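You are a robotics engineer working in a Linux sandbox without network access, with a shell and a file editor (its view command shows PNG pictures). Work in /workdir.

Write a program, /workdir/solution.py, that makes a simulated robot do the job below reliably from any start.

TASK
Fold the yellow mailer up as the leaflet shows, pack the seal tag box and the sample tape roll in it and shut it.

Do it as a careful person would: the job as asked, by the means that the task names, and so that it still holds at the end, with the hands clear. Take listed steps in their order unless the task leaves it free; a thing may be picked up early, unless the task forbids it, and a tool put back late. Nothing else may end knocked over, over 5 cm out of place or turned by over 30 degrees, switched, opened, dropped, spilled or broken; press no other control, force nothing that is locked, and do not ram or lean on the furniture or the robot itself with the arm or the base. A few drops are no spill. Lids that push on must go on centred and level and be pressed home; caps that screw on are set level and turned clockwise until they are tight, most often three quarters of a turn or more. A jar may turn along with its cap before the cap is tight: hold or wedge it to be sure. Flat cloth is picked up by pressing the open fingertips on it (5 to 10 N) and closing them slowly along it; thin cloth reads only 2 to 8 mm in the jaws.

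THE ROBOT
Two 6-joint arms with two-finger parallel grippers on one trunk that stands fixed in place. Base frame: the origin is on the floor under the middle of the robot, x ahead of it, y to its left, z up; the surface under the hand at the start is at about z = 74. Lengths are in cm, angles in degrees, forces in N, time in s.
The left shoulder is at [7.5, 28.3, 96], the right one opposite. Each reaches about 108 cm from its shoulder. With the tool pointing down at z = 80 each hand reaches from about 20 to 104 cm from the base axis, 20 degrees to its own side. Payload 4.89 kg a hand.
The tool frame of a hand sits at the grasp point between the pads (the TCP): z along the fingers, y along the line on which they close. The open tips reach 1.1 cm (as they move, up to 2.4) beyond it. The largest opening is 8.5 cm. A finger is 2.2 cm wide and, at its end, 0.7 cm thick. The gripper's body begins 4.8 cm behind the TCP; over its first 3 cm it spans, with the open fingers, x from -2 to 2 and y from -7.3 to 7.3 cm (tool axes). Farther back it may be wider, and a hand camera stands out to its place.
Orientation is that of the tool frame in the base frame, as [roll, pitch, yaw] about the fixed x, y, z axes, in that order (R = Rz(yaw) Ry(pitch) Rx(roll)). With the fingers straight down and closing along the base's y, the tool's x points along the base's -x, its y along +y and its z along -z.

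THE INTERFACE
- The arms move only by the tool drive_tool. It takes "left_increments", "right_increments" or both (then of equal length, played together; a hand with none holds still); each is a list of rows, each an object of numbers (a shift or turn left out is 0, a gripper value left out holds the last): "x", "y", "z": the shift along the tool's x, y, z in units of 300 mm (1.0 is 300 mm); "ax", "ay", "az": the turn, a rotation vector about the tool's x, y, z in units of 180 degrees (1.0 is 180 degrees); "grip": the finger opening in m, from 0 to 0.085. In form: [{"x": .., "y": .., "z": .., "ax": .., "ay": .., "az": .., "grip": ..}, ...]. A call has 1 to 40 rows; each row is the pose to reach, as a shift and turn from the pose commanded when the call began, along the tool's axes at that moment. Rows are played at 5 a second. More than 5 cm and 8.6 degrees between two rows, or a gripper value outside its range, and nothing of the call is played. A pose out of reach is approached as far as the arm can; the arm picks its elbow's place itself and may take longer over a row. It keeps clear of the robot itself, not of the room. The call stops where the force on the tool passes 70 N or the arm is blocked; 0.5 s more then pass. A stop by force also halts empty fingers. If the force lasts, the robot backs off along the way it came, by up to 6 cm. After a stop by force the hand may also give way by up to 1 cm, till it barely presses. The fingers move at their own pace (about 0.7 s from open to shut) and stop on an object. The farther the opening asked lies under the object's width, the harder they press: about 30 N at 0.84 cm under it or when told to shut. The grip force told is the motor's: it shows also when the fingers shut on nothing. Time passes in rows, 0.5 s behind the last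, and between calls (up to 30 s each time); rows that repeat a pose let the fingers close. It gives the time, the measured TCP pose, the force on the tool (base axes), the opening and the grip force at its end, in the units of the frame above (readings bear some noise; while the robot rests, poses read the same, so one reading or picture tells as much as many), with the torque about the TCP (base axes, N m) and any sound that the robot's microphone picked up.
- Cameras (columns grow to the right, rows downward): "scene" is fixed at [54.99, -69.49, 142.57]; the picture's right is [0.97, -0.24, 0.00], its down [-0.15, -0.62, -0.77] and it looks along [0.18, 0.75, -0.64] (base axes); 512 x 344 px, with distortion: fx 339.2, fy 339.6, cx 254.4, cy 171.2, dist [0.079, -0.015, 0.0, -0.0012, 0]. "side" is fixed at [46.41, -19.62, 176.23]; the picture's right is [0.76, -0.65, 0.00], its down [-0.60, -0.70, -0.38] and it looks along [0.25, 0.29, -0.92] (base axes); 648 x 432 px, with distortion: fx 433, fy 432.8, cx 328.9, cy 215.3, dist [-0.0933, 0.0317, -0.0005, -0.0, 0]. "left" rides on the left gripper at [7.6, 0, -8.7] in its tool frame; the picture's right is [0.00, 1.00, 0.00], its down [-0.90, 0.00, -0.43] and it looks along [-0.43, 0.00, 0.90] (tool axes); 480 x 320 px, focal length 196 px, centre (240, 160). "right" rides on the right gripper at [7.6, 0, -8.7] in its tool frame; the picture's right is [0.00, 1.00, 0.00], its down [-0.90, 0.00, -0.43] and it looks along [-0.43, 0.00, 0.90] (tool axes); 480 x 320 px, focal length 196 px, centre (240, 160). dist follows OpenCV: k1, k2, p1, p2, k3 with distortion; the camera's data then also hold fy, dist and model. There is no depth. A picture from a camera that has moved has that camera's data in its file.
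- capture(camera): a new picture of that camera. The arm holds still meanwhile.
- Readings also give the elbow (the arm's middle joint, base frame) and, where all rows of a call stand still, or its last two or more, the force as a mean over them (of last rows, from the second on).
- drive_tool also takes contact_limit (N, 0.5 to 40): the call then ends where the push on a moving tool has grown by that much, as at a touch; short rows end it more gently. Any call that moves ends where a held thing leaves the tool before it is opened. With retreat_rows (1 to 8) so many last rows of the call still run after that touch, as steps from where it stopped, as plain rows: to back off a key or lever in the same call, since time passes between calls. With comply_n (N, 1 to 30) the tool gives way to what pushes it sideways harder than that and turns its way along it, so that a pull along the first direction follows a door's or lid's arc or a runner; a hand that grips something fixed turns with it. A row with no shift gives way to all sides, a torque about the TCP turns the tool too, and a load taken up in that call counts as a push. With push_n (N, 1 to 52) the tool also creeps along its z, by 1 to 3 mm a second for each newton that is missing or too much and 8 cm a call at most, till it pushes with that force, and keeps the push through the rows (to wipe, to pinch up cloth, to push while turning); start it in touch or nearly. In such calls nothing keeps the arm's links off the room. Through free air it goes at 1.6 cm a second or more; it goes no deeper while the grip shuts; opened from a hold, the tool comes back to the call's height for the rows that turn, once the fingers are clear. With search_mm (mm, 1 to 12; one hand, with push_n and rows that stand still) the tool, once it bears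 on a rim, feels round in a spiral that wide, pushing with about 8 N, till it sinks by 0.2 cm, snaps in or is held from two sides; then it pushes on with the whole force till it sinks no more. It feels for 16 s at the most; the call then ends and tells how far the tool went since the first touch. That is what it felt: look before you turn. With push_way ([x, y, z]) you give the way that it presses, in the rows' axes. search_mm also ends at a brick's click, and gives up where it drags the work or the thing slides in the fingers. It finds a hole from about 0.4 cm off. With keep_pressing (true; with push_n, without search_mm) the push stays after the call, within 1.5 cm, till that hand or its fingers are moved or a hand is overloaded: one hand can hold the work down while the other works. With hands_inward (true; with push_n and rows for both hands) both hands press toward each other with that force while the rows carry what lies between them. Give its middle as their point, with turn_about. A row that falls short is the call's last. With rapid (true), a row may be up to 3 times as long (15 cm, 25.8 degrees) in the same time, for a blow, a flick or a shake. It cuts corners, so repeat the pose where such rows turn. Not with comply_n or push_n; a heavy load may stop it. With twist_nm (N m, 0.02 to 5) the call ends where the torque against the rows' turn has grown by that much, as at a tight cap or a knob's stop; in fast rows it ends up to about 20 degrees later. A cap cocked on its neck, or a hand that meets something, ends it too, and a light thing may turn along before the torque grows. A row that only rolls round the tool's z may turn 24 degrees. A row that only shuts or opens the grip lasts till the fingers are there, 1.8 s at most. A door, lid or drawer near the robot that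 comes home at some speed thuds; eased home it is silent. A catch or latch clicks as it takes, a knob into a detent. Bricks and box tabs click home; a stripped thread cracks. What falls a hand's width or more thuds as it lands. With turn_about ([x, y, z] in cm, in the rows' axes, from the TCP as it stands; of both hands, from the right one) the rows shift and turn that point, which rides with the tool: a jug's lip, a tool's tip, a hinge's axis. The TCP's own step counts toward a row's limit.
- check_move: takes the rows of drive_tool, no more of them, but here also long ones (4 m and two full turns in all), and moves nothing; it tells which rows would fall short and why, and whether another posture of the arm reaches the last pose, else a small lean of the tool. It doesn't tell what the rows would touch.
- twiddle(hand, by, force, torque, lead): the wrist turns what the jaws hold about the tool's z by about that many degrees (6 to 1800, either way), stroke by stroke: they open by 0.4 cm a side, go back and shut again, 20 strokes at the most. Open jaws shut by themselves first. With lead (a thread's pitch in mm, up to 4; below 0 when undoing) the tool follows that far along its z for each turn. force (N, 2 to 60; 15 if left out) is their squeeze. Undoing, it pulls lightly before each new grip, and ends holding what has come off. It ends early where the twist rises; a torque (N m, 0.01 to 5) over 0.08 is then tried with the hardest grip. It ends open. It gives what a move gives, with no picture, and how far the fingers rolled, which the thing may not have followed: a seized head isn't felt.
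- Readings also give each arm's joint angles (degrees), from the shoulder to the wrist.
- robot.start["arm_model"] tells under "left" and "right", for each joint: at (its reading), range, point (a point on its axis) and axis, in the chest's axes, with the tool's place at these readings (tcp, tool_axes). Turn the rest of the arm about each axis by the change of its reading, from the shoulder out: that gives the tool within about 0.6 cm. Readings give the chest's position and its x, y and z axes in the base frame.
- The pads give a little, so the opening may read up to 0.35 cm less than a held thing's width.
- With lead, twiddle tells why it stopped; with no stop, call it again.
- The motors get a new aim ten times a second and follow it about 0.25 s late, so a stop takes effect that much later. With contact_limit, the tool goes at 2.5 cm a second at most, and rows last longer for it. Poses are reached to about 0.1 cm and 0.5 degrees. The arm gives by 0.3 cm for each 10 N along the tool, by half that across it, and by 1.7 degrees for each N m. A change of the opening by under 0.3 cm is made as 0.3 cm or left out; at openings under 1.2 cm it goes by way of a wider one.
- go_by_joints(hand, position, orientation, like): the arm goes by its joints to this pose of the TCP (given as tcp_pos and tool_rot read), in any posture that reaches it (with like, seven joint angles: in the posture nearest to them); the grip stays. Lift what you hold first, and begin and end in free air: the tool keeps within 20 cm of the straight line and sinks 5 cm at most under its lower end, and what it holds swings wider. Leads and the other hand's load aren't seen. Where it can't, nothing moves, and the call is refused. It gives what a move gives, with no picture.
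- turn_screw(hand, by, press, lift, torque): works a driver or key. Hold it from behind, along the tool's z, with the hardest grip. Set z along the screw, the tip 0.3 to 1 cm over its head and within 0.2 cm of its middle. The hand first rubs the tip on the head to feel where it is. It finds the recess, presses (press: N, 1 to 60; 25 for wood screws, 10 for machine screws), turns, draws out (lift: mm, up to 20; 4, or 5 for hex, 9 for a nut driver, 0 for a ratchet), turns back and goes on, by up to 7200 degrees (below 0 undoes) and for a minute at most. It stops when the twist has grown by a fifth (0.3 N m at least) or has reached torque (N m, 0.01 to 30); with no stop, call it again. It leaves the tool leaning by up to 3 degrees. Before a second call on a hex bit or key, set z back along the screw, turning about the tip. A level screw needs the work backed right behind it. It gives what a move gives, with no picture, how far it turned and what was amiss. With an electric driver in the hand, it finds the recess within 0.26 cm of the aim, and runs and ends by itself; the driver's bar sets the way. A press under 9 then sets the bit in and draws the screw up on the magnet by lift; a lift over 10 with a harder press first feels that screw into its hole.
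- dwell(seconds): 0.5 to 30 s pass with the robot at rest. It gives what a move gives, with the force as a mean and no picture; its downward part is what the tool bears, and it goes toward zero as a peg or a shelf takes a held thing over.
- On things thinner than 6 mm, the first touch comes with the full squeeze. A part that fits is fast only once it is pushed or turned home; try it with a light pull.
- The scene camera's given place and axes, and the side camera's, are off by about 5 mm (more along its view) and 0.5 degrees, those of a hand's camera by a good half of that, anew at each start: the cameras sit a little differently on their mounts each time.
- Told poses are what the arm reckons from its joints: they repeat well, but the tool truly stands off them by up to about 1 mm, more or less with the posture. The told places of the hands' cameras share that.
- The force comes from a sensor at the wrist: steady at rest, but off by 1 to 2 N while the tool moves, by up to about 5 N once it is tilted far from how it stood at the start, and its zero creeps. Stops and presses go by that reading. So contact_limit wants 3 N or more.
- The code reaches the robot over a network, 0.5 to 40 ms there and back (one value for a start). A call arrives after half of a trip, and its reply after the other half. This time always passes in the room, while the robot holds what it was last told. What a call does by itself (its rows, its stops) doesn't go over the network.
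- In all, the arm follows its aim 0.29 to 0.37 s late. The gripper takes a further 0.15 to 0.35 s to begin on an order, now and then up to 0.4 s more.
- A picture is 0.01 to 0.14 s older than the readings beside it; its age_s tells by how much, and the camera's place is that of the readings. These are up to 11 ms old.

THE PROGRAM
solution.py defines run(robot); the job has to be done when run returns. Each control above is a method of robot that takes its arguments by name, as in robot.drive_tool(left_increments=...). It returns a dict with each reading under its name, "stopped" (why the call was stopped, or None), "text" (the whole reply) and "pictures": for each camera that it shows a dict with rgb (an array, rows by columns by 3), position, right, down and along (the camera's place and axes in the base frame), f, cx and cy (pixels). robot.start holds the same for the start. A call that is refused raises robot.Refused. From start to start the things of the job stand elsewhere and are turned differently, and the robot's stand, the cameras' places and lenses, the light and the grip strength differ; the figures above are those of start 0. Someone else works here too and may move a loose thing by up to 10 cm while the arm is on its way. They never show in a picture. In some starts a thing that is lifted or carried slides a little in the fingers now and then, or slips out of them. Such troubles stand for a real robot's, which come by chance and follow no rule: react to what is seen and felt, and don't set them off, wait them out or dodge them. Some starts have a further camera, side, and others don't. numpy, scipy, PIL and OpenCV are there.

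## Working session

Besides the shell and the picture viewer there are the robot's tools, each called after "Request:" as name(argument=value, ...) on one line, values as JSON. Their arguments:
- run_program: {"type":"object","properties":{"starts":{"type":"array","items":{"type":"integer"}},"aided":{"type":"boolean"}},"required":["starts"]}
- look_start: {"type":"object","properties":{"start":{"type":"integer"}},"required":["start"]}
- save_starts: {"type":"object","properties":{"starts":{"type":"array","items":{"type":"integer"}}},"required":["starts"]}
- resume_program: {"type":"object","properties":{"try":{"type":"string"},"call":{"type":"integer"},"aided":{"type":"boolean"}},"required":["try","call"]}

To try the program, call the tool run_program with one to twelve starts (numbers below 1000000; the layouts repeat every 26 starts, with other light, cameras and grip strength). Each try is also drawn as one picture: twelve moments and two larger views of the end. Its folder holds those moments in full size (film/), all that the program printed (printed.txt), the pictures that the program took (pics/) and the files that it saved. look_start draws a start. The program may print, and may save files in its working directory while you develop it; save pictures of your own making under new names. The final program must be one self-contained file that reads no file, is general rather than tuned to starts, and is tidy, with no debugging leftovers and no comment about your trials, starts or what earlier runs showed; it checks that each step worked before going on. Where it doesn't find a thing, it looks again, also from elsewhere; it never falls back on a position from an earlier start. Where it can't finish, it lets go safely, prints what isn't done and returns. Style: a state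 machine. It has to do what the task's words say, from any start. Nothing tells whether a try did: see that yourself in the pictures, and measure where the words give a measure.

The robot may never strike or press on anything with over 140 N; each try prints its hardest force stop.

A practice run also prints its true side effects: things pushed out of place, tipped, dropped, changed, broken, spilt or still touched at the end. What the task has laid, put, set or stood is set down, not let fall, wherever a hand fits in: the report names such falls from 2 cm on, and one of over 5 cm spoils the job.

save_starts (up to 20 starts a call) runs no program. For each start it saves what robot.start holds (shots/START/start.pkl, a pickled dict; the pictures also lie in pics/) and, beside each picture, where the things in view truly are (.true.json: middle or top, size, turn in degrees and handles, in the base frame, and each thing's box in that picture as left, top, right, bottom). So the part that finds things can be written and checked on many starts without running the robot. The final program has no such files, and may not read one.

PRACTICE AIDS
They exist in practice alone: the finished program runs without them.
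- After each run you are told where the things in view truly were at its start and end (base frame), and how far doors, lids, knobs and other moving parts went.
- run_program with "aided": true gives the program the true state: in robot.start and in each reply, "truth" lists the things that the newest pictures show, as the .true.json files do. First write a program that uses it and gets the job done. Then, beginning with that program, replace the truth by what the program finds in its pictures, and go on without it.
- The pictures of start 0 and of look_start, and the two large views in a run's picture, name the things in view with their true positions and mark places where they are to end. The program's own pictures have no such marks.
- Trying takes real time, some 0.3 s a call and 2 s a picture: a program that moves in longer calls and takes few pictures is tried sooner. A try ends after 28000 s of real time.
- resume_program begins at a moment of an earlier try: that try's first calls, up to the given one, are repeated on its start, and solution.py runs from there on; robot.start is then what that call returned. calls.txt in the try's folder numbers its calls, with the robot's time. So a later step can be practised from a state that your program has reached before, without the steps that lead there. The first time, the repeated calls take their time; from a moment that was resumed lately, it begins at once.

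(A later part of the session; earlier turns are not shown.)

Request:
run_program(starts=[10,11,13,15,16,17,18,19], aided=true)

```text
start 10: the program ran to its end; ended at 688 s after 334 calls; force stops 0; side effects: none; picture: runs/044_start10/film.png
truly, at the start (base frame, cm): yellow mailer middle [77.7, 3.8, 74.1], turned 161.0 degrees; seal tag box middle [60.7, 23.7, 74.8], turned 106.0 degrees; yellow mailer inside top [77.6, 3.4, 74.3], turned 161.0 degrees; sample tape roll middle [58.9, -20.0, 74.9], turned -59.0 degrees; yellow mailer tuck flap middle [70.0, -18.8, 74.1], turned to -0.0 degrees (shut 90.0, open 0.0); yellow mailer lid middle [72.5, -11.6, 74.1], turned to -0.0 degrees (shut 90.0, open 0.0); yellow mailer right front ear middle [69.7, 15.1, 74.1], turned to -0.0 degrees (shut 90.0, open 0.0); yellow mailer left lid wing middle [82.4, -14.9, 74.1], turned to 0.0 degrees (shut 90.0, open 0.0); yellow mailer right lid wing middle [62.6, -8.2, 74.1], turned to 0.0 degrees (shut 90.0, open 0.0); yellow mailer right inner wall middle [59.7, 10.0, 74.1], turned to -0.0 degrees (shut 90.0, open 0.0); yellow mailer right wall top middle [62.8, 8.9, 74.1], turned to -0.0 degrees (shut 90.0, open 0.0); yellow mailer right outer wall middle [66.0, 7.8, 74.1], turned to -0.0 degrees (shut 90.0, open 0.0); yellow mailer back wall middle [75.1, -4.0, 74.1], turned to -0.0 degrees (shut 90.0, open 0.0); yellow mailer left back ear middle [85.8, -7.4, 74.1], turned to 0.0 degrees (shut 90.0, open 0.0); yellow mailer front wall middle [80.4, 11.6, 74.1], turned to 0.0 degrees (shut 90.0, open 0.0); yellow mailer right back ear middle [64.5, -0.2, 74.1], turned to 0.0 degrees (shut 90.0, open 0.0)
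truly, at the end (base frame, cm): yellow mailer right wall top middle [61.9, -8.3, 80.3], turned to 84.5 degrees (shut 90.0, open 0.0); yellow mailer left wall top middle [61.2, 9.7, 80.3], turned to 85.7 degrees (shut 90.0, open 0.0); yellow mailer right outer wall middle [61.9, -8.6, 77.2], turned to 89.6 degrees (shut 90.0, open 0.0); yellow mailer left outer wall middle [61.2, 10.1, 77.2], turned to 89.6 degrees (shut 90.0, open 0.0); yellow mailer right lid wing middle [61.9, -7.5, 77.9], turned to 89.2 degrees (shut 90.0, open 0.0); yellow mailer left lid wing middle [61.3, 8.9, 77.9], turned to 91.0 degrees (shut 90.0, open 0.0); yellow mailer right inner wall middle [61.9, -7.9, 77.3], turned to 94.8 degrees (shut 90.0, open 0.0); yellow mailer left inner wall middle [61.3, 9.4, 77.3], turned to 93.6 degrees (shut 90.0, open 0.0); yellow mailer lid middle [61.6, 0.7, 80.2], turned to 89.7 degrees (shut 90.0, open 0.0); yellow mailer back wall middle [66.6, 0.9, 77.2], turned to 91.2 degrees (shut 90.0, open 0.0); yellow mailer front wall middle [56.4, 0.5, 77.2], turned to 89.2 degrees (shut 90.0, open 0.0)
truly, parts that move: yellow mailer tuck flap turns from 90 (shut) to 0 (open) degrees: -0 at the start, -0.1 to 113.9 on the way, 89.9 at the end; yellow mailer lid turns from 90 (shut) to 0 (open) degrees: -0 at the start, -9.2 to 89.7 on the way, 89.7 at the end; yellow mailer right front ear turns from 90 (shut) to 0 (open) degrees: -0 at the start, -0 to 154.8 on the way, 89.4 at the end; yellow mailer left lid wing turns from 90 (shut) to 0 (open) degrees: 0 at the start, 0 to 166.2 on the way, 91 at the end; yellow mailer right lid wing turns from 90 (shut) to 0 (open) degrees: 0 at the start, -0.1 to 163.1 on the way, 89.2 at the end; yellow mailer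 right inner wall turns from 90 (shut) to 0 (open) degrees: -0 at the start, -0 to 110.1 on the way, 94.8 at the end; yellow mailer right wall top turns from 90 (shut) to 0 (open) degrees: -0 at the start, -0 to 97.5 on the way, 84.5 at the end; yellow mailer right outer wall turns from 90 (shut) to 0 (open) degrees: -0 at the start, -0 to 90.4 on the way, 89.6 at the end

start 11: the program ran to its end; ended at 645 s after 305 calls; force stops 0; side effects: none; picture: runs/044_start11/film.png
truly, at the start (base frame, cm): yellow mailer middle [76.4, -10.6, 74.1], turned 6.0 degrees; seal tag box middle [67.7, 37.1, 74.8], turned 180.0 degrees; yellow mailer inside top [76.4, -10.2, 74.3], turned 6.0 degrees; sample tape roll middle [74.6, -32.2, 74.9], turned -31.0 degrees; yellow mailer left lid wing middle [64.4, 4.5, 74.1], turned to 0.0 degrees (shut 90.0, open 0.0); yellow mailer left front ear middle [66.0, -19.8, 74.1], turned to -0.0 degrees (shut 90.0, open 0.0); yellow mailer tuck flap middle [74.0, 13.2, 74.1], turned to -0.0 degrees (shut 90.0, open 0.0); yellow mailer left inner wall middle [57.4, -12.5, 74.1], turned to -0.0 degrees (shut 90.0, open 0.0); yellow mailer left wall top middle [60.7, -12.2, 74.1], turned to -0.0 degrees (shut 90.0, open 0.0); yellow mailer left outer wall middle [64.1, -11.9, 74.1], turned to -0.0 degrees (shut 90.0, open 0.0); yellow mailer left back ear middle [64.4, -3.7, 74.1], turned to 0.0 degrees (shut 90.0, open 0.0); yellow mailer lid middle [74.8, 5.6, 74.1], turned to -0.0 degrees (shut 90.0, open 0.0); yellow mailer front wall middle [77.2, -18.7, 74.1], turned to 0.0 degrees (shut 90.0, open 0.0); yellow mailer back wall middle [75.6, -2.4, 74.1], turned to -0.0 degrees (shut 90.0, open 0.0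); yellow mailer right lid wing middle [85.1, 6.6, 74.1], turned to 0.0 degrees (shut 90.0, open 0.0)
truly, at the end (base frame, cm): yellow mailer left wall top middle [61.4, 8.9, 80.3], turned to 89.0 degrees (shut 90.0, open 0.0); yellow mailer right wall top middle [61.7, -9.2, 80.3], turned to 86.8 degrees (shut 90.0, open 0.0); yellow mailer left outer wall middle [61.4, 9.2, 77.2], turned to 89.5 degrees (shut 90.0, open 0.0); yellow mailer right outer wall middle [61.7, -9.5, 77.2], turned to 89.6 degrees (shut 90.0, open 0.0); yellow mailer left inner wall middle [61.4, 8.5, 77.3], turned to 90.4 degrees (shut 90.0, open 0.0); yellow mailer right inner wall middle [61.7, -8.8, 77.3], turned to 92.5 degrees (shut 90.0, open 0.0); yellow mailer lid middle [61.6, -0.1, 80.1], turned to 90.5 degrees (shut 90.0, open 0.0); yellow mailer back wall middle [66.7, -0.1, 77.2], turned to 91.2 degrees (shut 90.0, open 0.0); yellow mailer tuck flap middle [56.7, -0.2, 77.2], turned to 89.1 degrees (shut 90.0, open 0.0); yellow mailer front wall middle [56.4, -0.2, 77.2], turned to 89.2 degrees (shut 90.0, open 0.0)
truly, parts that move: yellow mailer left lid wing turns from 90 (shut) to 0 (open) degrees: 0 at the start, 0 to 161.9 on the way, 89 at the end; yellow mailer left front ear turns from 90 (shut) to 0 (open) degrees: -0 at the start, -0 to 153.3 on the way, 89.4 at the end; yellow mailer tuck flap turns from 90 (shut) to 0 (open) degrees: -0 at the start, -0 to 115.3 on the way, 89.1 at the end; yellow mailer left inner wall turns from 90 (shut) to 0 (open) degrees: -0 at the start, -0 to 109.9 on the way, 90.4 at the end; yellow mailer left wall top turns from 90 (shut) to 0 (open) degrees: -0 at the start, -0.2 to 98.2 on the way, 89 at the end; yellow mailer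 left outer wall turns from 90 (shut) to 0 (open) degrees: -0 at the start, -0 to 90.4 on the way, 89.5 at the end; yellow mailer left back ear turns from 90 (shut) to 0 (open) degrees: 0 at the start, -59.7 to 150.6 on the way, 89.5 at the end; yellow mailer lid turns from 90 (shut) to 0 (open) degrees: -0 at the start, -9.2 to 90.5 on the way, 90.5 at the end

start 13: the program ran to its end; ended at 700 s after 332 calls; force stops 0; side effects: none; picture: runs/044_start13/film.png
truly, at the start (base frame, cm): yellow mailer middle [77.6, -13.7, 74.1], turned 15.0 degrees; seal tag box middle [71.1, 24.8, 74.8], turned 4.0 degrees; yellow mailer inside top [77.5, -13.3, 74.3], turned 15.0 degrees; sample tape roll middle [68.7, -35.5, 74.9], turned 179.0 degrees; yellow mailer tuck flap middle [71.4, 9.4, 74.1], turned to -0.0 degrees (shut 90.0, open 0.0); yellow mailer lid middle [73.4, 2.0, 74.1], turned to -0.0 degrees (shut 90.0, open 0.0); yellow mailer left lid wing middle [63.3, -0.8, 74.1], turned to 0.0 degrees (shut 90.0, open 0.0); yellow mailer right lid wing middle [83.4, 4.7, 74.1], turned to 0.0 degrees (shut 90.0, open 0.0); yellow mailer left front ear middle [68.8, -24.4, 74.1], turned to -0.0 degrees (shut 90.0, open 0.0); yellow mailer back wall middle [75.5, -5.8, 74.1], turned to -0.0 degrees (shut 90.0, open 0.0); yellow mailer left back ear middle [64.6, -8.9, 74.1], turned to 0.0 degrees (shut 90.0, open 0.0); yellow mailer front wall middle [79.7, -21.6, 74.1], turned to 0.0 degrees (shut 90.0, open 0.0); yellow mailer right back ear middle [86.4, -3.0, 74.1], turned to 0.0 degrees (shut 90.0, open 0.0); yellow mailer left wall top middle [62.4, -17.8, 74.1], turned to -0.0 degrees (shut 90.0, open 0.0); yellow mailer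 left outer wall middle [65.6, -17.0, 74.1], turned to -0.0 degrees (shut 90.0, open 0.0); yellow mailer left inner wall middle [59.2, -18.7, 74.1], turned to -0.0 degrees (shut 90.0, open 0.0)
truly, at the end (base frame, cm): yellow mailer left wall top middle [66.4, 8.6, 80.3], turned to 85.9 degrees (shut 90.0, open 0.0); yellow mailer right wall top middle [66.5, -9.5, 80.3], turned to 88.9 degrees (shut 90.0, open 0.0); yellow mailer left outer wall middle [66.4, 8.9, 77.2], turned to 89.6 degrees (shut 90.0, open 0.0); yellow mailer right outer wall middle [66.5, -9.8, 77.2], turned to 89.5 degrees (shut 90.0, open 0.0); yellow mailer left lid wing middle [66.6, 7.7, 77.8], turned to 89.9 degrees (shut 90.0, open 0.0); yellow mailer left inner wall middle [66.4, 8.2, 77.3], turned to 93.4 degrees (shut 90.0, open 0.0); yellow mailer right lid wing middle [66.6, -8.7, 77.8], turned to 89.6 degrees (shut 90.0, open 0.0); yellow mailer right inner wall middle [66.5, -9.1, 77.3], turned to 90.4 degrees (shut 90.0, open 0.0); yellow mailer lid middle [66.5, -0.5, 80.0], turned to 91.4 degrees (shut 90.0, open 0.0); yellow mailer back wall middle [71.5, -0.5, 77.2], turned to 91.2 degrees (shut 90.0, open 0.0); yellow mailer front wall middle [61.3, -0.5, 77.2], turned to 89.2 degrees (shut 90.0, open 0.0)
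truly, parts that move: yellow mailer tuck flap turns from 90 (shut) to 0 (open) degrees: -0 at the start, -0 to 117.3 on the way, 88.1 at the end; yellow mailer lid turns from 90 (shut) to 0 (open) degrees: -0 at the start, -9.4 to 91.4 on the way, 91.4 at the end; yellow mailer left lid wing turns from 90 (shut) to 0 (open) degrees: 0 at the start, 0 to 163.9 on the way, 89.9 at the end; yellow mailer right lid wing turns from 90 (shut) to 0 (open) degrees: 0 at the start, 0 to 163.3 on the way, 89.6 at the end; yellow mailer left front ear turns from 90 (shut) to 0 (open) degrees: -0 at the start, -0 to 156 on the way, 89.4 at the end; yellow mailer back wall turns from 90 (shut) to 0 (open) degrees: -0 at the start, -0 to 156.7 on the way, 91.2 at the end; yellow mailer left back ear turns from 90 (shut) to 0 (open) degrees: 0 at the start, -58.5 to 148.5 on the way, 89.5 at the end; yellow mailer front wall turns from 90 (shut) to 0 (open) degrees: 0 at the start, 0 to 100.3 on the way, 89.2 at the end

start 15: the program ran to its end; ended at 689 s after 336 calls; force stops 0; side effects: none; picture: runs/044_start15/film.png
truly, at the start (base frame, cm): yellow mailer middle [78.1, 6.0, 74.1], turned -21.0 degrees; seal tag box middle [68.0, 34.6, 74.8], turned 118.0 degrees; yellow mailer inside top [78.2, 6.4, 74.3], turned -21.0 degrees; sample tape roll middle [81.6, -19.7, 74.9], turned 112.0 degrees; yellow mailer left inner wall middle [60.3, 13.0, 74.1], turned to -0.0 degrees (shut 90.0, open 0.0); yellow mailer left lid wing middle [74.3, 25.0, 74.1], turned to 0.0 degrees (shut 90.0, open 0.0); yellow mailer left back ear middle [70.5, 17.6, 74.1], turned to 0.0 degrees (shut 90.0, open 0.0); yellow mailer left wall top middle [63.4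, 11.8, 74.1], turned to -0.0 degrees (shut 90.0, open 0.0); yellow mailer left outer wall middle [66.5, 10.5, 74.1], turned to -0.0 degrees (shut 90.0, open 0.0); yellow mailer left front ear middle [64.6, 2.6, 74.1], turned to -0.0 degrees (shut 90.0, open 0.0); yellow mailer front wall middle [75.1, -1.6, 74.1], turned to 0.0 degrees (shut 90.0, open 0.0); yellow mailer lid middle [84.0, 21.2, 74.1], turned to -0.0 degrees (shut 90.0, open 0.0); yellow mailer right front ear middle [85.6, -5.6, 74.1], turned to -0.0 degrees (shut 90.0, open 0.0); yellow mailer back wall middle [81.0, 13.7, 74.1], turned to -0.0 degrees (shut 90.0, open 0.0); yellow mailer tuck flap middle [86.8, 28.3, 74.1], turned to -0.0 degrees (shut 90.0, open 0.0)
truly, at the end (base frame, cm): yellow mailer left wall top middle [66.7, 8.7, 80.3], turned to 84.1 degrees (shut 90.0, open 0.0); yellow mailer right wall top middle [66.7, -9.3, 80.3], turned to 84.1 degrees (shut 90.0, open 0.0); yellow mailer left outer wall middle [66.7, 9.1, 77.2], turned to 89.6 degrees (shut 90.0, open 0.0); yellow mailer right outer wall middle [66.7, -9.6, 77.2], turned to 89.6 degrees (shut 90.0, open 0.0); yellow mailer left lid wing middle [66.8, 7.9, 77.8], turned to 91.2 degrees (shut 90.0, open 0.0); yellow mailer left inner wall middle [66.7, 8.4, 77.4], turned to 95.2 degrees (shut 90.0, open 0.0); yellow mailer right inner wall middle [66.7, -8.9, 77.4], turned to 95.2 degrees (shut 90.0, open 0.0); yellow mailer lid middle [66.7, -0.3, 80.0], turned to 91.4 degrees (shut 90.0, open 0.0); yellow mailer back wall middle [71.8, -0.3, 77.2], turned to 91.2 degrees (shut 90.0, open 0.0); yellow mailer front wall middle [61.5, -0.3, 77.2], turned to 89.2 degrees (shut 90.0, open 0.0)
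truly, parts that move: yellow mailer left inner wall turns from 90 (shut) to 0 (open) degrees: -0 at the start, -0 to 110.1 on the way, 95.2 at the end; yellow mailer left lid wing turns from 90 (shut) to 0 (open) degrees: 0 at the start, 0 to 162.6 on the way, 91.2 at the end; yellow mailer left back ear turns from 90 (shut) to 0 (open) degrees: 0 at the start, -57.7 to 148.8 on the way, 89.5 at the end; yellow mailer left wall top turns from 90 (shut) to 0 (open) degrees: -0 at the start, -0.2 to 98.1 on the way, 84.1 at the end; yellow mailer left outer wall turns from 90 (shut) to 0 (open) degrees: -0 at the start, -0 to 90.4 on the way, 89.6 at the end; yellow mailer left front ear turns from 90 (shut) to 0 (open) degrees: -0 at the start, -0 to 157.5 on the way, 89.4 at the end; yellow mailer front wall turns from 90 (shut) to 0 (open) degrees: 0 at the start, 0 to 99.2 on the way, 89.2 at the end; yellow mailer lid turns from 90 (shut) to 0 (open) degrees: -0 at the start, -9.2 to 91.4 on the way, 91.4 at the end

start 16: the program ran to its end; ended at 637 s after 310 calls; force stops 0; side effects: none; picture: runs/044_start16/film.png
truly, at the start (base frame, cm): yellow mailer middle [77.3, 0.6, 74.1], turned -143.0 degrees; seal tag box middle [71.7, 28.0, 74.8], turned 50.0 degrees; yellow mailer inside top [77.6, 0.2, 74.3], turned -143.0 degrees; sample tape roll middle [72.0, -41.9, 74.9], turned 125.0 degrees; yellow mailer right front ear middle [63.5, 0.1, 74.1], turned to -0.0 degrees (shut 90.0, open 0.0); yellow mailer front wall middle [72.4, 7.1, 74.1], turned to 0.0 degrees (shut 90.0, open 0.0); yellow mailer right inner wall middle [62.2, -11.0, 74.1], turned to -0.0 degrees (shut 90.0, open 0.0); yellow mailer right lid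 wing middle [78.9, -18.7, 74.1], turned to 0.0 degrees (shut 90.0, open 0.0); yellow mailer right wall top middle [64.8, -9.0, 74.1], turned to -0.0 degrees (shut 90.0, open 0.0); yellow mailer right back ear middle [73.3, -12.7, 74.1], turned to 0.0 degrees (shut 90.0, open 0.0); yellow mailer left front ear middle [81.4, 13.8, 74.1], turned to -0.0 degrees (shut 90.0, open 0.0); yellow mailer right outer wall middle [67.5, -7.0, 74.1], turned to -0.0 degrees (shut 90.0, open 0.0)
truly, at the end (base frame, cm): yellow mailer right wall top middle [66.6, -9.3, 80.3], turned to 87.4 degrees (shut 90.0, open 0.0); yellow mailer left wall top middle [66.2, 8.7, 80.3], turned to 87.4 degrees (shut 90.0, open 0.0); yellow mailer right outer wall middle [66.6, -9.6, 77.2], turned to 89.5 degrees (shut 90.0, open 0.0); yellow mailer left outer wall middle [66.2, 9.1, 77.2], turned to 89.5 degrees (shut 90.0, open 0.0); yellow mailer right lid wing middle [66.7, -8.5, 77.8], turned to 89.0 degrees (shut 90.0, open 0.0); yellow mailer left lid wing middle [66.3, 8.0, 77.8], turned to 89.0 degrees (shut 90.0, open 0.0); yellow mailer right inner wall middle [66.6, -8.9, 77.3], turned to 91.9 degrees (shut 90.0, open 0.0); yellow mailer left inner wall middle [66.2, 8.4, 77.3], turned to 91.9 degrees (shut 90.0, open 0.0); yellow mailer lid middle [66.4, -0.3, 80.0], turned to 91.5 degrees (shut 90.0, open 0.0); yellow mailer back wall middle [71.5, -0.2, 77.2], turned to 91.2 degrees (shut 90.0, open 0.0); yellow mailer tuck flap middle [61.5, -0.4, 77.1], turned to 88.1 degrees (shut 90.0, open 0.0); yellow mailer front wall middle [61.2, -0.4, 77.2], turned to 89.2 degrees (shut 90.0, open 0.0)
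truly, parts that move: yellow mailer right front ear turns from 90 (shut) to 0 (open) degrees: -0 at the start, -0 to 151.8 on the way, 89.4 at the end; yellow mailer front wall turns from 90 (shut) to 0 (open) degrees: 0 at the start, 0 to 100.2 on the way, 89.2 at the end; yellow mailer right inner wall turns from 90 (shut) to 0 (open) degrees: -0 at the start, -0 to 110.3 on the way, 91.9 at the end; yellow mailer right lid wing turns from 90 (shut) to 0 (open) degrees: 0 at the start, 0 to 159.5 on the way, 89 at the end; yellow mailer right wall top turns from 90 (shut) to 0 (open) degrees: -0 at the start, -0 to 97.7 on the way, 87.4 at the end; yellow mailer right back ear turns from 90 (shut) to 0 (open) degrees: 0 at the start, -60.4 to 149.2 on the way, 89.5 at the end; yellow mailer left front ear turns from 90 (shut) to 0 (open) degrees: -0 at the start, -0 to 154.7 on the way, 89.4 at the end; yellow mailer right outer wall turns from 90 (shut) to 0 (open) degrees: -0 at the start, -0 to 90.4 on the way, 89.5 at the end

start 17: the program ran to its end; ended at 622 s after 303 calls; force stops 0; side effects: none; picture: runs/044_start17/film.png
truly, at the start (base frame, cm): yellow mailer middle [73.3, 2.7, 74.1], turned -93.0 degrees; seal tag box middle [83.5, 32.9, 74.8], turned -37.0 degrees; yellow mailer inside top [73.7, 2.7, 74.3], turned -93.0 degrees; sample tape roll middle [74.7, -29.5, 74.9], turned -14.0 degrees; yellow mailer right front ear middle [64.7, -8.2, 74.1], turned to -0.0 degrees (shut 90.0, open 0.0); yellow mailer right inner wall middle [72.4, -16.4, 74.1], turned to -0.0 degrees (shut 90.0, open 0.0); yellow mailer right wall top middle [72.6, -13.1, 74.1], turned to -0.0 degrees (shut 90.0, open 0.0); yellow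 mailer right outer wall middle [72.7, -9.7, 74.1], turned to -0.0 degrees (shut 90.0, open 0.0); yellow mailer left inner wall middle [74.2, 21.7, 74.1], turned to -0.0 degrees (shut 90.0, open 0.0); yellow mailer front wall middle [65.1, 3.1, 74.1], turned to 0.0 degrees (shut 90.0, open 0.0); yellow mailer left front ear middle [65.8, 14.3, 74.1], turned to -0.0 degrees (shut 90.0, open 0.0); yellow mailer left wall top middle [74.0, 18.4, 74.1], turned to -0.0 degrees (shut 90.0, open 0.0); yellow mailer left outer wall middle [73.9, 15.1, 74.1], turned to -0.0 degrees (shut 90.0, open 0.0); yellow mailer right back ear middle [80.8, -8.9, 74.1], turned to 0.0 degrees (shut 90.0, open 0.0); yellow mailer left back ear middle [81.9, 13.5, 74.1], turned to 0.0 degrees (shut 90.0, open 0.0); yellow mailer back wall middle [81.5, 2.3, 74.1], turned to -0.0 degrees (shut 90.0, open 0.0)
truly, at the end (base frame, cm): yellow mailer left wall top middle [66.4, 8.7, 80.3], turned to 89.2 degrees (shut 90.0, open 0.0); yellow mailer right wall top middle [66.5, -9.3, 80.3], turned to 88.2 degrees (shut 90.0, open 0.0); yellow mailer right outer wall middle [66.5, -9.6, 77.2], turned to 89.5 degrees (shut 90.0, open 0.0); yellow mailer left outer wall middle [66.4, 9.1, 77.2], turned to 89.5 degrees (shut 90.0, open 0.0); yellow mailer right lid wing middle [66.6, -8.5, 77.8], turned to 89.0 degrees (shut 90.0, open 0.0); yellow mailer right inner wall middle [66.5, -8.9, 77.3], turned to 91.2 degrees (shut 90.0, open 0.0); yellow mailer left inner wall middle [66.4, 8.4, 77.3], turned to 90.1 degrees (shut 90.0, open 0.0); yellow mailer lid middle [66.5, -0.3, 80.0], turned to 91.5 degrees (shut 90.0, open 0.0); yellow mailer back wall middle [71.5, -0.2, 77.2], turned to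 91.2 degrees (shut 90.0, open 0.0); yellow mailer front wall middle [61.2, -0.3, 77.2], turned to 89.2 degrees (shut 90.0, open 0.0)
truly, parts that move: yellow mailer right front ear turns from 90 (shut) to 0 (open) degrees: -0 at the start, -0 to 150.2 on the way, 89.4 at the end; yellow mailer right inner wall turns from 90 (shut) to 0 (open) degrees: -0 at the start, -0 to 109.5 on the way, 91.2 at the end; yellow mailer right wall top turns from 90 (shut) to 0 (open) degrees: -0 at the start, -0 to 97.8 on the way, 88.2 at the end; yellow mailer right outer wall turns from 90 (shut) to 0 (open) degrees: -0 at the start, -0 to 90.4 on the way, 89.5 at the end; yellow mailer left inner wall turns from 90 (shut) to 0 (open) degrees: -0 at the start, -0 to 109.8 on the way, 90.1 at the end; yellow mailer front wall turns from 90 (shut) to 0 (open) degrees: 0 at the start, 0 to 101.7 on the way, 89.2 at the end; yellow mailer left front ear turns from 90 (shut) to 0 (open) degrees: -0 at the start, -0 to 158 on the way, 89.4 at the end; yellow mailer left wall top turns from 90 (shut) to 0 (open) degrees: -0 at the start, -0.3 to 98 on the way, 89.2 at the end

start 18: the program ran to its end; ended at 621 s after 298 calls; force stops 0; side effects: none; picture: runs/044_start18/film.png
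truly, at the start (base frame, cm): yellow mailer middle [77.0, -3.5, 74.1], turned -52.0 degrees; seal tag box middle [78.9, 32.7, 74.8], turned -6.0 degrees; yellow mailer inside top [77.4, -3.3, 74.3], turned -52.0 degrees; sample tape roll middle [72.4, -32.1, 74.9], turned 155.0 degrees; yellow mailer left inner wall middle [65.2, 11.5, 74.1], turned to -0.0 degrees (shut 90.0, open 0.0); yellow mailer front wall middle [70.6, -8.6, 74.1], turned to 0.0 degrees (shut 90.0, open 0.0); yellow mailer left wall top middle [67.3, 8.9, 74.1], turned to -0.0 degrees (shut 90.0, open 0.0); yellow mailer right front ear middle [77.7, -17.3, 74.1], turned to -0.0 degrees (shut 90.0, open 0.0); yellow mailer left outer wall middle [69.4, 6.2, 74.1], turned to -0.0 degrees (shut 90.0, open 0.0); yellow mailer left front ear middle [63.8, 0.4, 74.1], turned to -0.0 degrees (shut 90.0, open 0.0); yellow mailer left back ear middle [76.4, 10.3, 74.1], turned to 0.0 degrees (shut 90.0, open 0.0); yellow mailer left lid wing middle [83.4, 14.7, 74.1], turned to 0.0 degrees (shut 90.0, open 0.0); yellow mailer right outer wall middle [84.7, -13.2, 74.1], turned to -0.0 degrees (shut 90.0, open 0.0); yellow mailer right wall top middle [86.8, -15.9, 74.1], turned to -0.0 degrees (shut 90.0, open 0.0)
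truly, at the end (base frame, cm): yellow mailer left wall top middle [66.6, 8.5, 80.3], turned to 87.5 degrees (shut 90.0, open 0.0); yellow mailer right wall top middle [66.7, -9.5, 80.3], turned to 80.3 degrees (shut 90.0, open 0.0); yellow mailer left outer wall middle [66.6, 8.9, 77.2], turned to 89.5 degrees (shut 90.0, open 0.0); yellow mailer left lid wing middle [66.7, 7.7, 77.8], turned to 89.0 degrees (shut 90.0, open 0.0); yellow mailer left inner wall middle [66.6, 8.1, 77.3], turned to 91.8 degrees (shut 90.0, open 0.0); yellow mailer right outer wall middle [66.7, -9.8, 77.2], turned to 89.6 degrees (shut 90.0, open 0.0); yellow mailer right lid wing middle [66.8, -8.7, 77.8], turned to 89.0 degrees (shut 90.0, open 0.0); yellow mailer right inner wall middle [66.7, -9.1, 77.4], turned to 98.9 degrees (shut 90.0, open 0.0); yellow mailer lid middle [66.7, -0.5, 80.0], turned to 91.5 degrees (shut 90.0, open 0.0); yellow mailer back wall middle [71.7, -0.5, 77.2], turned to 91.2 degrees (shut 90.0, open 0.0); yellow mailer tuck flap middle [61.7, -0.5, 77.1], turned to 88.1 degrees (shut 90.0, open 0.0); yellow mailer front wall middle [61.4, -0.5, 77.2], turned to 89.2 degrees (shut 90.0, open 0.0)
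truly, parts that move: yellow mailer left inner wall turns from 90 (shut) to 0 (open) degrees: -0 at the start, -0 to 109.7 on the way, 91.8 at the end; yellow mailer front wall turns from 90 (shut) to 0 (open) degrees: 0 at the start, 0 to 99.9 on the way, 89.2 at the end; yellow mailer left wall top turns from 90 (shut) to 0 (open) degrees: -0 at the start, -0.3 to 98.1 on the way, 87.5 at the end; yellow mailer right front ear turns from 90 (shut) to 0 (open) degrees: -0 at the start, -0 to 149.8 on the way, 89.4 at the end; yellow mailer left outer wall turns from 90 (shut) to 0 (open) degrees: -0 at the start, -0 to 90.4 on the way, 89.5 at the end; yellow mailer left front ear turns from 90 (shut) to 0 (open) degrees: -0 at the start, -0 to 156.3 on the way, 89.4 at the end; yellow mailer left back ear turns from 90 (shut) to 0 (open) degrees: 0 at the start, -53.9 to 146.4 on the way, 89.5 at the end; yellow mailer left lid wing turns from 90 (shut) to 0 (open) degrees: 0 at the start, 0 to 159.7 on the way, 89 at the end

start 19: the program ran to its end; ended at 704 s after 352 calls; force stops 0; side effects: none; picture: runs/044_start19/film.png
truly, at the start (base frame, cm): yellow mailer middle [78.0, 8.0, 74.1], turned -103.0 degrees; seal tag box middle [68.1, 27.9, 74.8], turned 145.0 degrees; yellow mailer inside top [78.4, 7.9, 74.3], turned -103.0 degrees; sample tape roll middle [78.1, -21.2, 74.9], turned -95.0 degrees; yellow mailer left front ear middle [72.7, 20.8, 74.1], turned to -0.0 degrees (shut 90.0, open 0.0); yellow mailer front wall middle [70.1, 9.8, 74.1], turned to 0.0 degrees (shut 90.0, open 0.0); yellow mailer left wall top middle [81.5, 23.4, 74.1], turned to -0.0 degrees (shut 90.0, open 0.0); yellow mailer left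 inner wall middle [82.3, 26.6, 74.1], turned to -0.0 degrees (shut 90.0, open 0.0); yellow mailer left outer wall middle [80.8, 20.1, 74.1], turned to -0.0 degrees (shut 90.0, open 0.0); yellow mailer right front ear middle [67.7, -1.2, 74.1], turned to -0.0 degrees (shut 90.0, open 0.0); yellow mailer left back ear middle [88.4, 17.2, 74.1], turned to 0.0 degrees (shut 90.0, open 0.0)
truly, at the end (base frame, cm): yellow mailer right wall top middle [66.8, -9.2, 80.3], turned to 90.0 degrees (shut 90.0, open 0.0); yellow mailer left wall top middle [66.4, 8.8, 80.3], turned to 89.6 degrees (shut 90.0, open 0.0); yellow mailer right outer wall middle [66.8, -9.6, 77.2], turned to 89.5 degrees (shut 90.0, open 0.0); yellow mailer left outer wall middle [66.4, 9.1, 77.2], turned to 89.5 degrees (shut 90.0, open 0.0); yellow mailer right inner wall middle [66.8, -8.9, 77.3], turned to 89.3 degrees (shut 90.0, open 0.0); yellow mailer left inner wall middle [66.4, 8.4, 77.3], turned to 89.7 degrees (shut 90.0, open 0.0); yellow mailer lid middle [66.6, -0.2, 80.0], turned to 91.4 degrees (shut 90.0, open 0.0); yellow mailer back wall middle [71.7, -0.1, 77.2], turned to 91.2 degrees (shut 90.0, open 0.0); yellow mailer front wall middle [61.4, -0.3, 77.2], turned to 89.2 degrees (shut 90.0, open 0.0)
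truly, parts that move: yellow mailer left front ear turns from 90 (shut) to 0 (open) degrees: -0 at the start, -0 to 154.1 on the way, 89.4 at the end; yellow mailer front wall turns from 90 (shut) to 0 (open) degrees: 0 at the start, 0 to 101.7 on the way, 89.2 at the end; yellow mailer left wall top turns from 90 (shut) to 0 (open) degrees: -0 at the start, -0.2 to 98 on the way, 89.6 at the end; yellow mailer left inner wall turns from 90 (shut) to 0 (open) degrees: -0 at the start, -0 to 109.8 on the way, 89.7 at the end; yellow mailer left outer wall turns from 90 (shut) to 0 (open) degrees: -0 at the start, -0 to 90.4 on the way, 89.5 at the end; yellow mailer right front ear turns from 90 (shut) to 0 (open) degrees: -0 at the start, -0 to 153.6 on the way, 89.4 at the end; yellow mailer left back ear turns from 90 (shut) to 0 (open) degrees: 0 at the start, -56.1 to 149.5 on the way, 89.5 at the end; yellow mailer right inner wall turns from 90 (shut) to 0 (open) degrees: -0 at the start, -0 to 110.5 on the way, 89.3 at the end
```

```bash
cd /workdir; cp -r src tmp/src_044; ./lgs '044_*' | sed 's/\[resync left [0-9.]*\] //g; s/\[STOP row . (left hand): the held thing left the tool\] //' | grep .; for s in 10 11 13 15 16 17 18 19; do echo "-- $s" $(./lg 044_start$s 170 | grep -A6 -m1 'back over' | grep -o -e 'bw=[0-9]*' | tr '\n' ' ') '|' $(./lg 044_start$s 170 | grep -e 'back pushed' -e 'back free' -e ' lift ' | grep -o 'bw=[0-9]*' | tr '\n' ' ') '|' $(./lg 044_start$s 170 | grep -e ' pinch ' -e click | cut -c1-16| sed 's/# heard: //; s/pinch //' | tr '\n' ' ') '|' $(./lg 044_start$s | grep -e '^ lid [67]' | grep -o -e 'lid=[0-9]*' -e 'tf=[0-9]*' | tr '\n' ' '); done
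```

```text
044_start10 park turn turn turn turn calibrate crease walls overfold ears-1 ears1 roll_end1 roll_end-1 [STOP row 7 (left hand): the held thing left the tool] pack make_room pack wing1 wing-1 tuck lid press_home <The mailer is folded, packed and shut.>
044_start11 turn turn turn calibrate crease walls overfold ears-1 ears1 roll_end1 roll_end-1 pack make_room pack wing1 wing-1 tuck lid press_home <The mailer is folded, packed and shut.>
044_start13 park park turn turn turn calibrate crease walls overfold ears-1 ears1 roll_end1 roll_end-1 pack make_room pack wing1 wing-1 tuck lid press_home <The mailer is folded, packed and shut.>
044_start15 park park turn turn turn calibrate crease walls overfold ears-1 ears1 roll_end1 roll_end-1 pack make_room pack wing1 wing-1 tuck lid press_home <The mailer is folded, packed and shut.>
044_start16 park turn turn calibrate crease walls overfold ears-1 ears1 roll_end1 roll_end-1 pack make_room pack wing1 wing-1 tuck lid press_home <The mailer is folded, packed and shut.>
044_start17 park turn calibrate crease walls overfold ears-1 ears1 roll_end1 roll_end-1 pack make_room pack wing1 wing-1 tuck lid press_home <The mailer is folded, packed and shut.>
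044_start18 turn turn calibrate crease walls overfold ears-1 ears1 roll_end1 roll_end-1 pack make_room pack wing1 wing-1 tuck lid press_home <The mailer is folded, packed and shut.>
044_start19 park turn turn calibrate crease walls overfold ears-1 ears1 roll_end1 roll_end-1 pack [STOP row 11 (right hand): the held thing left the tool] pack [STOP row 8 (right hand): the held thing left the tool] pack [STOP row 9 (right hand): the held thing left the tool] make_room pack wing1 wing-1 tuck lid press_home <The mailer is folded, packed and shut.>
-- 10 bw=156 bw=91 bw=87 bw=77 | bw=93 bw=90 bw=86 | 1.0 26.3 click 1.0 26.7 click | lid=56 lid=68 tf=109 lid=72 tf=103
-- 11 bw=157 bw=92 bw=89 bw=78 | bw=93 bw=91 bw=87 | 1.0 14.9 click 1.0 17.5 click | lid=54 tf=115 lid=67 tf=111 lid=72 tf=103
-- 13 bw=157 bw=91 bw=89 bw=78 | bw=93 bw=91 bw=88 | 1.0 28.8 1.0 27.5 click 1.0 25.1 click | lid=55 tf=117 lid=69 tf=112 lid=72 tf=103
-- 15 bw=156 bw=91 bw=87 bw=79 | bw=93 bw=90 bw=86 | 1.0 28.0 click 1.0 28.4 click | lid=54 tf=115 lid=69 tf=109 lid=71 tf=103
-- 16 bw=157 bw=92 bw=88 bw=77 | bw=93 bw=91 bw=86 | 1.0 20.0 click 1.0 19.8 click | lid=55 tf=117 lid=69 tf=111 lid=73 tf=103
-- 17 bw=156 bw=91 bw=87 bw=81 | bw=93 bw=91 bw=86 | 1.0 14.9 click 1.0 14.3 click | lid=56 tf=116 lid=67 tf=110 lid=73 tf=102
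-- 18 bw=155 bw=90 bw=87 bw=76 | bw=93 bw=91 bw=86 | 0.9 18.5 click 0.9 21.0 click | lid=56 lid=69 tf=108 lid=72 tf=103
-- 19 bw=156 bw=91 bw=87 bw=78 | bw=93 bw=90 bw=86 | 1.1 15.0 1.0 14.0 click 1.0 11.7 click | lid=56 lid=70 tf=108 lid=73 tf=102
```

```bash
cd /workdir; ./lg 044_start18 200 | sed -n '/roll_end 1/,$p' | grep -e rwt -e '==' -e click | sed 's/d\[[^]]*\]//; s/lbe=[0-9]* //; s/rbe=[0-9]* //; s/[lr]ow=[0-9]* //g' | cut -c1-130 | head -24; echo; ./lg 044_start19 200 | sed -n '/== pack/,/== wing/p' | sed 's/d\[[^]]*\]//; s/ [a-z]*=[-0-9]*//g' | cut -c1-130
```

```text
== roll_end 1 t=302 c=128
 lift  0.3 bw=86 rfe=89 riw=4 rwt=5 L[-1 0 3] R [ 2 -1 1]
 in  -0.1 riw=69 rwt=84 L[1 0 3] R [-0 -2 1]
 pinch 0.9 18.5  -0.3 riw=111 rwt=70 L[ 3 -1 4] R [-3 -0 1]
 # heard: click
 down 1.31  -0.1 bw=88 riw=96 rwt=84 L[ 4 -1 3] R [-1 -2 31]
*15 seen 0.97 lid=0 tuck=0 ro=90 (60.7 -0.0 -90.3)  -0.2 bw=89 fw=91 lfe=86 rfe=90 riw=96 rwt=84 
*16 seen 0.96 lid=0 tuck=0 (60.5 -0.1 -90.5)  0.2 bw=89 lfe=86 rfe=89 riw=96 rwt=84 
== roll_end -1 t=374 c=164
 # heard: click
*17 seen 0.96 lid=0 tuck=1 lo=90 (60.8 -0.1 -91.0)  0.5 bw=89 fw=90 liw=90 rfe=90 riw=98 rwt=83 
*18 seen 0.96 lid=0 tuck=0 (66.5 -0.2 -90.0)  -0.0 liw=90 lwt=89 riw=98 rwt=82 
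== pack t=430 c=193
*20 seen 0.96 lid=0 tuck=0 (66.5 -0.2 -89.9)  -0.1 liw=90 lwt=89 riw=98 rwt=82 
== make_room t=455 c=208
*21 seen 0.96 lid=0 tuck=0 (66.5 -0.3 -89.9)  -0.1 liw=90 lwt=89 riw=98 rwt=82 
== pack t=468 c=217
*23 seen 0.96 lid=0 tuck=0 (66.5 -0.3 -90.0)  0.0 liw=90 lwt=89 riw=98 rwt=82 
== wing 1 t=494 c=232
*24 seen 0.96 lid=-1 tuck=-1 rw=88 (66.6 -0.3 -89.7)  0.3 lid=-2 liw=91 lwt=88 riw=98 rlw=87 rwt=82 
== wing -1 t=523 c=246
*25 seen 0.96 lid=0 tuck=-3 lw=88 (66.7 -0.4 -89.9)  -0.1 lid=-1 liw=91 llw=88 lwt=88 riw=99 rlw=87 rwt=80 
== tuck t=551 c=260
*26 seen 0.95 lid=-1 tuck=52 (66.7 -0.6 -89.8)  0.1 lid=-1 liw=92 llw=88 lwt=88 riw=99 rlw=87 rwt=80 tf=54 

== pack
 grip 5.57 20.3 L[ 1 -0 0] R [1 0 0]
 STOP row 11 (right hand): the held thing left the tool; the commanded pose is now the measured
*23 seen 0.95 (66.6 0.1 -89.5)  -0.2 
 sample tape roll 0.88 [19.55 0.61] L[-0 0 -0] R [ 1 -0 -0]
== pack
 grip 5.61 20.3 L[0 1 0] R [1 0 0]
 STOP row 8 (right hand): the held thing left the tool; the commanded pose is now the measured 
*25 seen 0.96 (66.6 0.3 -89.5)  -0.2 
 sample tape roll 0.92 [17.94 -0.84] L[0 0 0] R [-0 -0 -0]
== pack
 grip 5.61 19.9 L[0 0 0] R [ 0 -0 3]
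 STOP row 9 (right hand): the held thing left the tool; the commanded pose is now the measured 
 set down 4.34 L[-0 1 0] R [ 1 0 -0]
*27 seen 0.96 (66.6 0.2 -89.5)  -0.2 
 sample tape roll 0.72 [ 1.24 -0.58] L[0 1 1] R [ 0 -0 0]
== make_room
*28 seen 0.96 (66.6 0.0 -89.4)  -0.3 
 sample tape roll 0.76 [ 4.45 -0.77] L[0 0 1] R [ 0 -0 0]
 seal tag box 0.85 [-39.64 4.53] L[0 0 1] R [ 0 -0 0]
== pack
 grip 4.51 11.8 L[1 0 1] R [ 0 -0 0]
 STOP row 17 (left hand): the force on the tool changed by as much as was asked; the commanded 
 set down 1.30 L[1 0 0] R [-0 -0 0]
*30 seen 0.95 (66.6 0.0 -89.4)  -0.3 
 sample tape roll 0.76 [ 4.45 -0.79] L[0 0 1] R [ 0 -1 0]
 seal tag box 0.82 [-2.6 1.18] L[0 0 1] R [ 0 -1 0]
== wing 1
```

```bash
cd /workdir; for s in 13 15; do ./lg 044_start$s 200 | sed -n '1,/== turn/p' | cut -c1-150; done; ./lg 044_start17 100 | grep -B3 -A3 -m1 '== pack'; ./lg 044_start17 100 | grep '=='  | tr '\n' ' '
```

```text
== survey t=0 c=0
*1 survey 0.97 (77.4 -13.8 14.9) d[0.25 0.03] 0.2 edge 58.40 -90.2 | 0.87 (69 -35) [ 0.15 -0.11] | 0.90 (71 25) [0.13 0.25]
== park t=2 c=3
 grip 4.04 0.0 L[-1 -0 0] R [-0 -1 -0]
== survey t=17 c=10
*3 survey 0.97 (77.4 -13.8 14.8) d[0.25 0 ] 0.3 edge 58.39 -90.2 | 0.87 (69 -35) [ 0.16 -0.14] | 0.96 (70 17) [0.2 0.26]
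== park t=19 c=13
 grip 4.52 20.5 L[-1 1 -0] R [-0 -0 -1]
 set down 0.00 L[-1 1 3] R [-1 -1 -1]
== survey t=38 c=22
*5 survey 0.97 (77.4 -13.8 14.9) d[0.23 0.03] 0.2 edge 58.39 -90.2 | 0.88 (69 -35) [ 0.15 -0.13] | 0.94 (70 35) [0.12 0.22]
== turn t=41 c=25
== survey t=0 c=0
*1 survey 0.97 (78.2 6.0 -21.2) d[-0.12 -0.05] -0.1 edge 58.58 -90.1 | 0.86 (82 -20) [-0.4 0.62] | 0.96 (68 35) [-0.49 -0.29]
== park t=2 c=3
 grip 5.08 0.1 L[-2 -0 0] R [-0 0 2]
 grip 4.48 22.2 L[-1 0 1] R [ 1 -0 1]
 STOP row 3 (left hand): the force on the tool changed by as much as was asked; the commanded p
 set down 0.18 L[ 0 -1 1] R [ 1 -0 2]
== survey t=34 c=19
*4 survey 0.97 (78.2 6.0 -21.3) d[-0.08 -0.01] 0.1 edge 58.56 -90.1 | 0.82 (74 -25) [-0.21 0.48] | 0.98 (71 43) [-0.5 -0.42]
== park t=37 c=22
 grip 5.60 23.9 L[-1 -1 0] R [-0 0 2]
 set down 0.00 L[-1 -0 0] R [ 0 -0 4]
== survey t=53 c=31
*6 survey 0.97 (78.1 6.0 -21.4) d[-0.07 0 ] 0.1 edge 58.55 -90.1 | 0.86 (75 -34) [-0.27 0.59] | 0.97 (71 43) [-0.48 -0.38]
== turn t=56 c=34
*18 seen 0.96 lid=0 tuck=2 lo=90 (60.8 0.1 -90.4) d[0.07 0.08] -0.0 bw=89 fw=90 liw=88 rbe=90 rfe=90
*19 seen 0.96 lid=1 tuck=0 (66.6 -0.1 -90.1) d[-0.02 -0.07] -0.2 lbe=89 liw=88 low=90 lwt=91 rbe=89 
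 sample tape roll 0.76 [33.62 8.26] L[ 0 -0 -0] R [-0 -0 1]
== pack t=432 c=198
 grip 5.54 18.2 L[ 0 -0 0] R [-1 -1 1]
 STOP row 18 (right hand): the force on the tool changed by as much as was asked; the commanded
 set down 0.30 L[0 0 1] R [-1 -1 2]
== survey t=0 c=0 == park t=2 c=3 == survey t=19 c=12 == turn t=22 c=15 == survey t=33 c=19 == calibrate t=36 c=22 == crease t=48 c=31 == walls t=83 c=42 == overfold t=138 c=69 == ears -1 t=182 c=85 == ears 1 t=243 c=109 == roll_end 1 t=302 c=133 == roll_end -1 t=375 c=169 == pack t=432 c=198 == make_room t=456 c=213 == pack t=469 c=222 == wing 1 t=495 c=237 == wing -1 t=523 c=251 == tuck t=551 c=265 == lid t=584 c=281 == press_home t=611 c=294 
```

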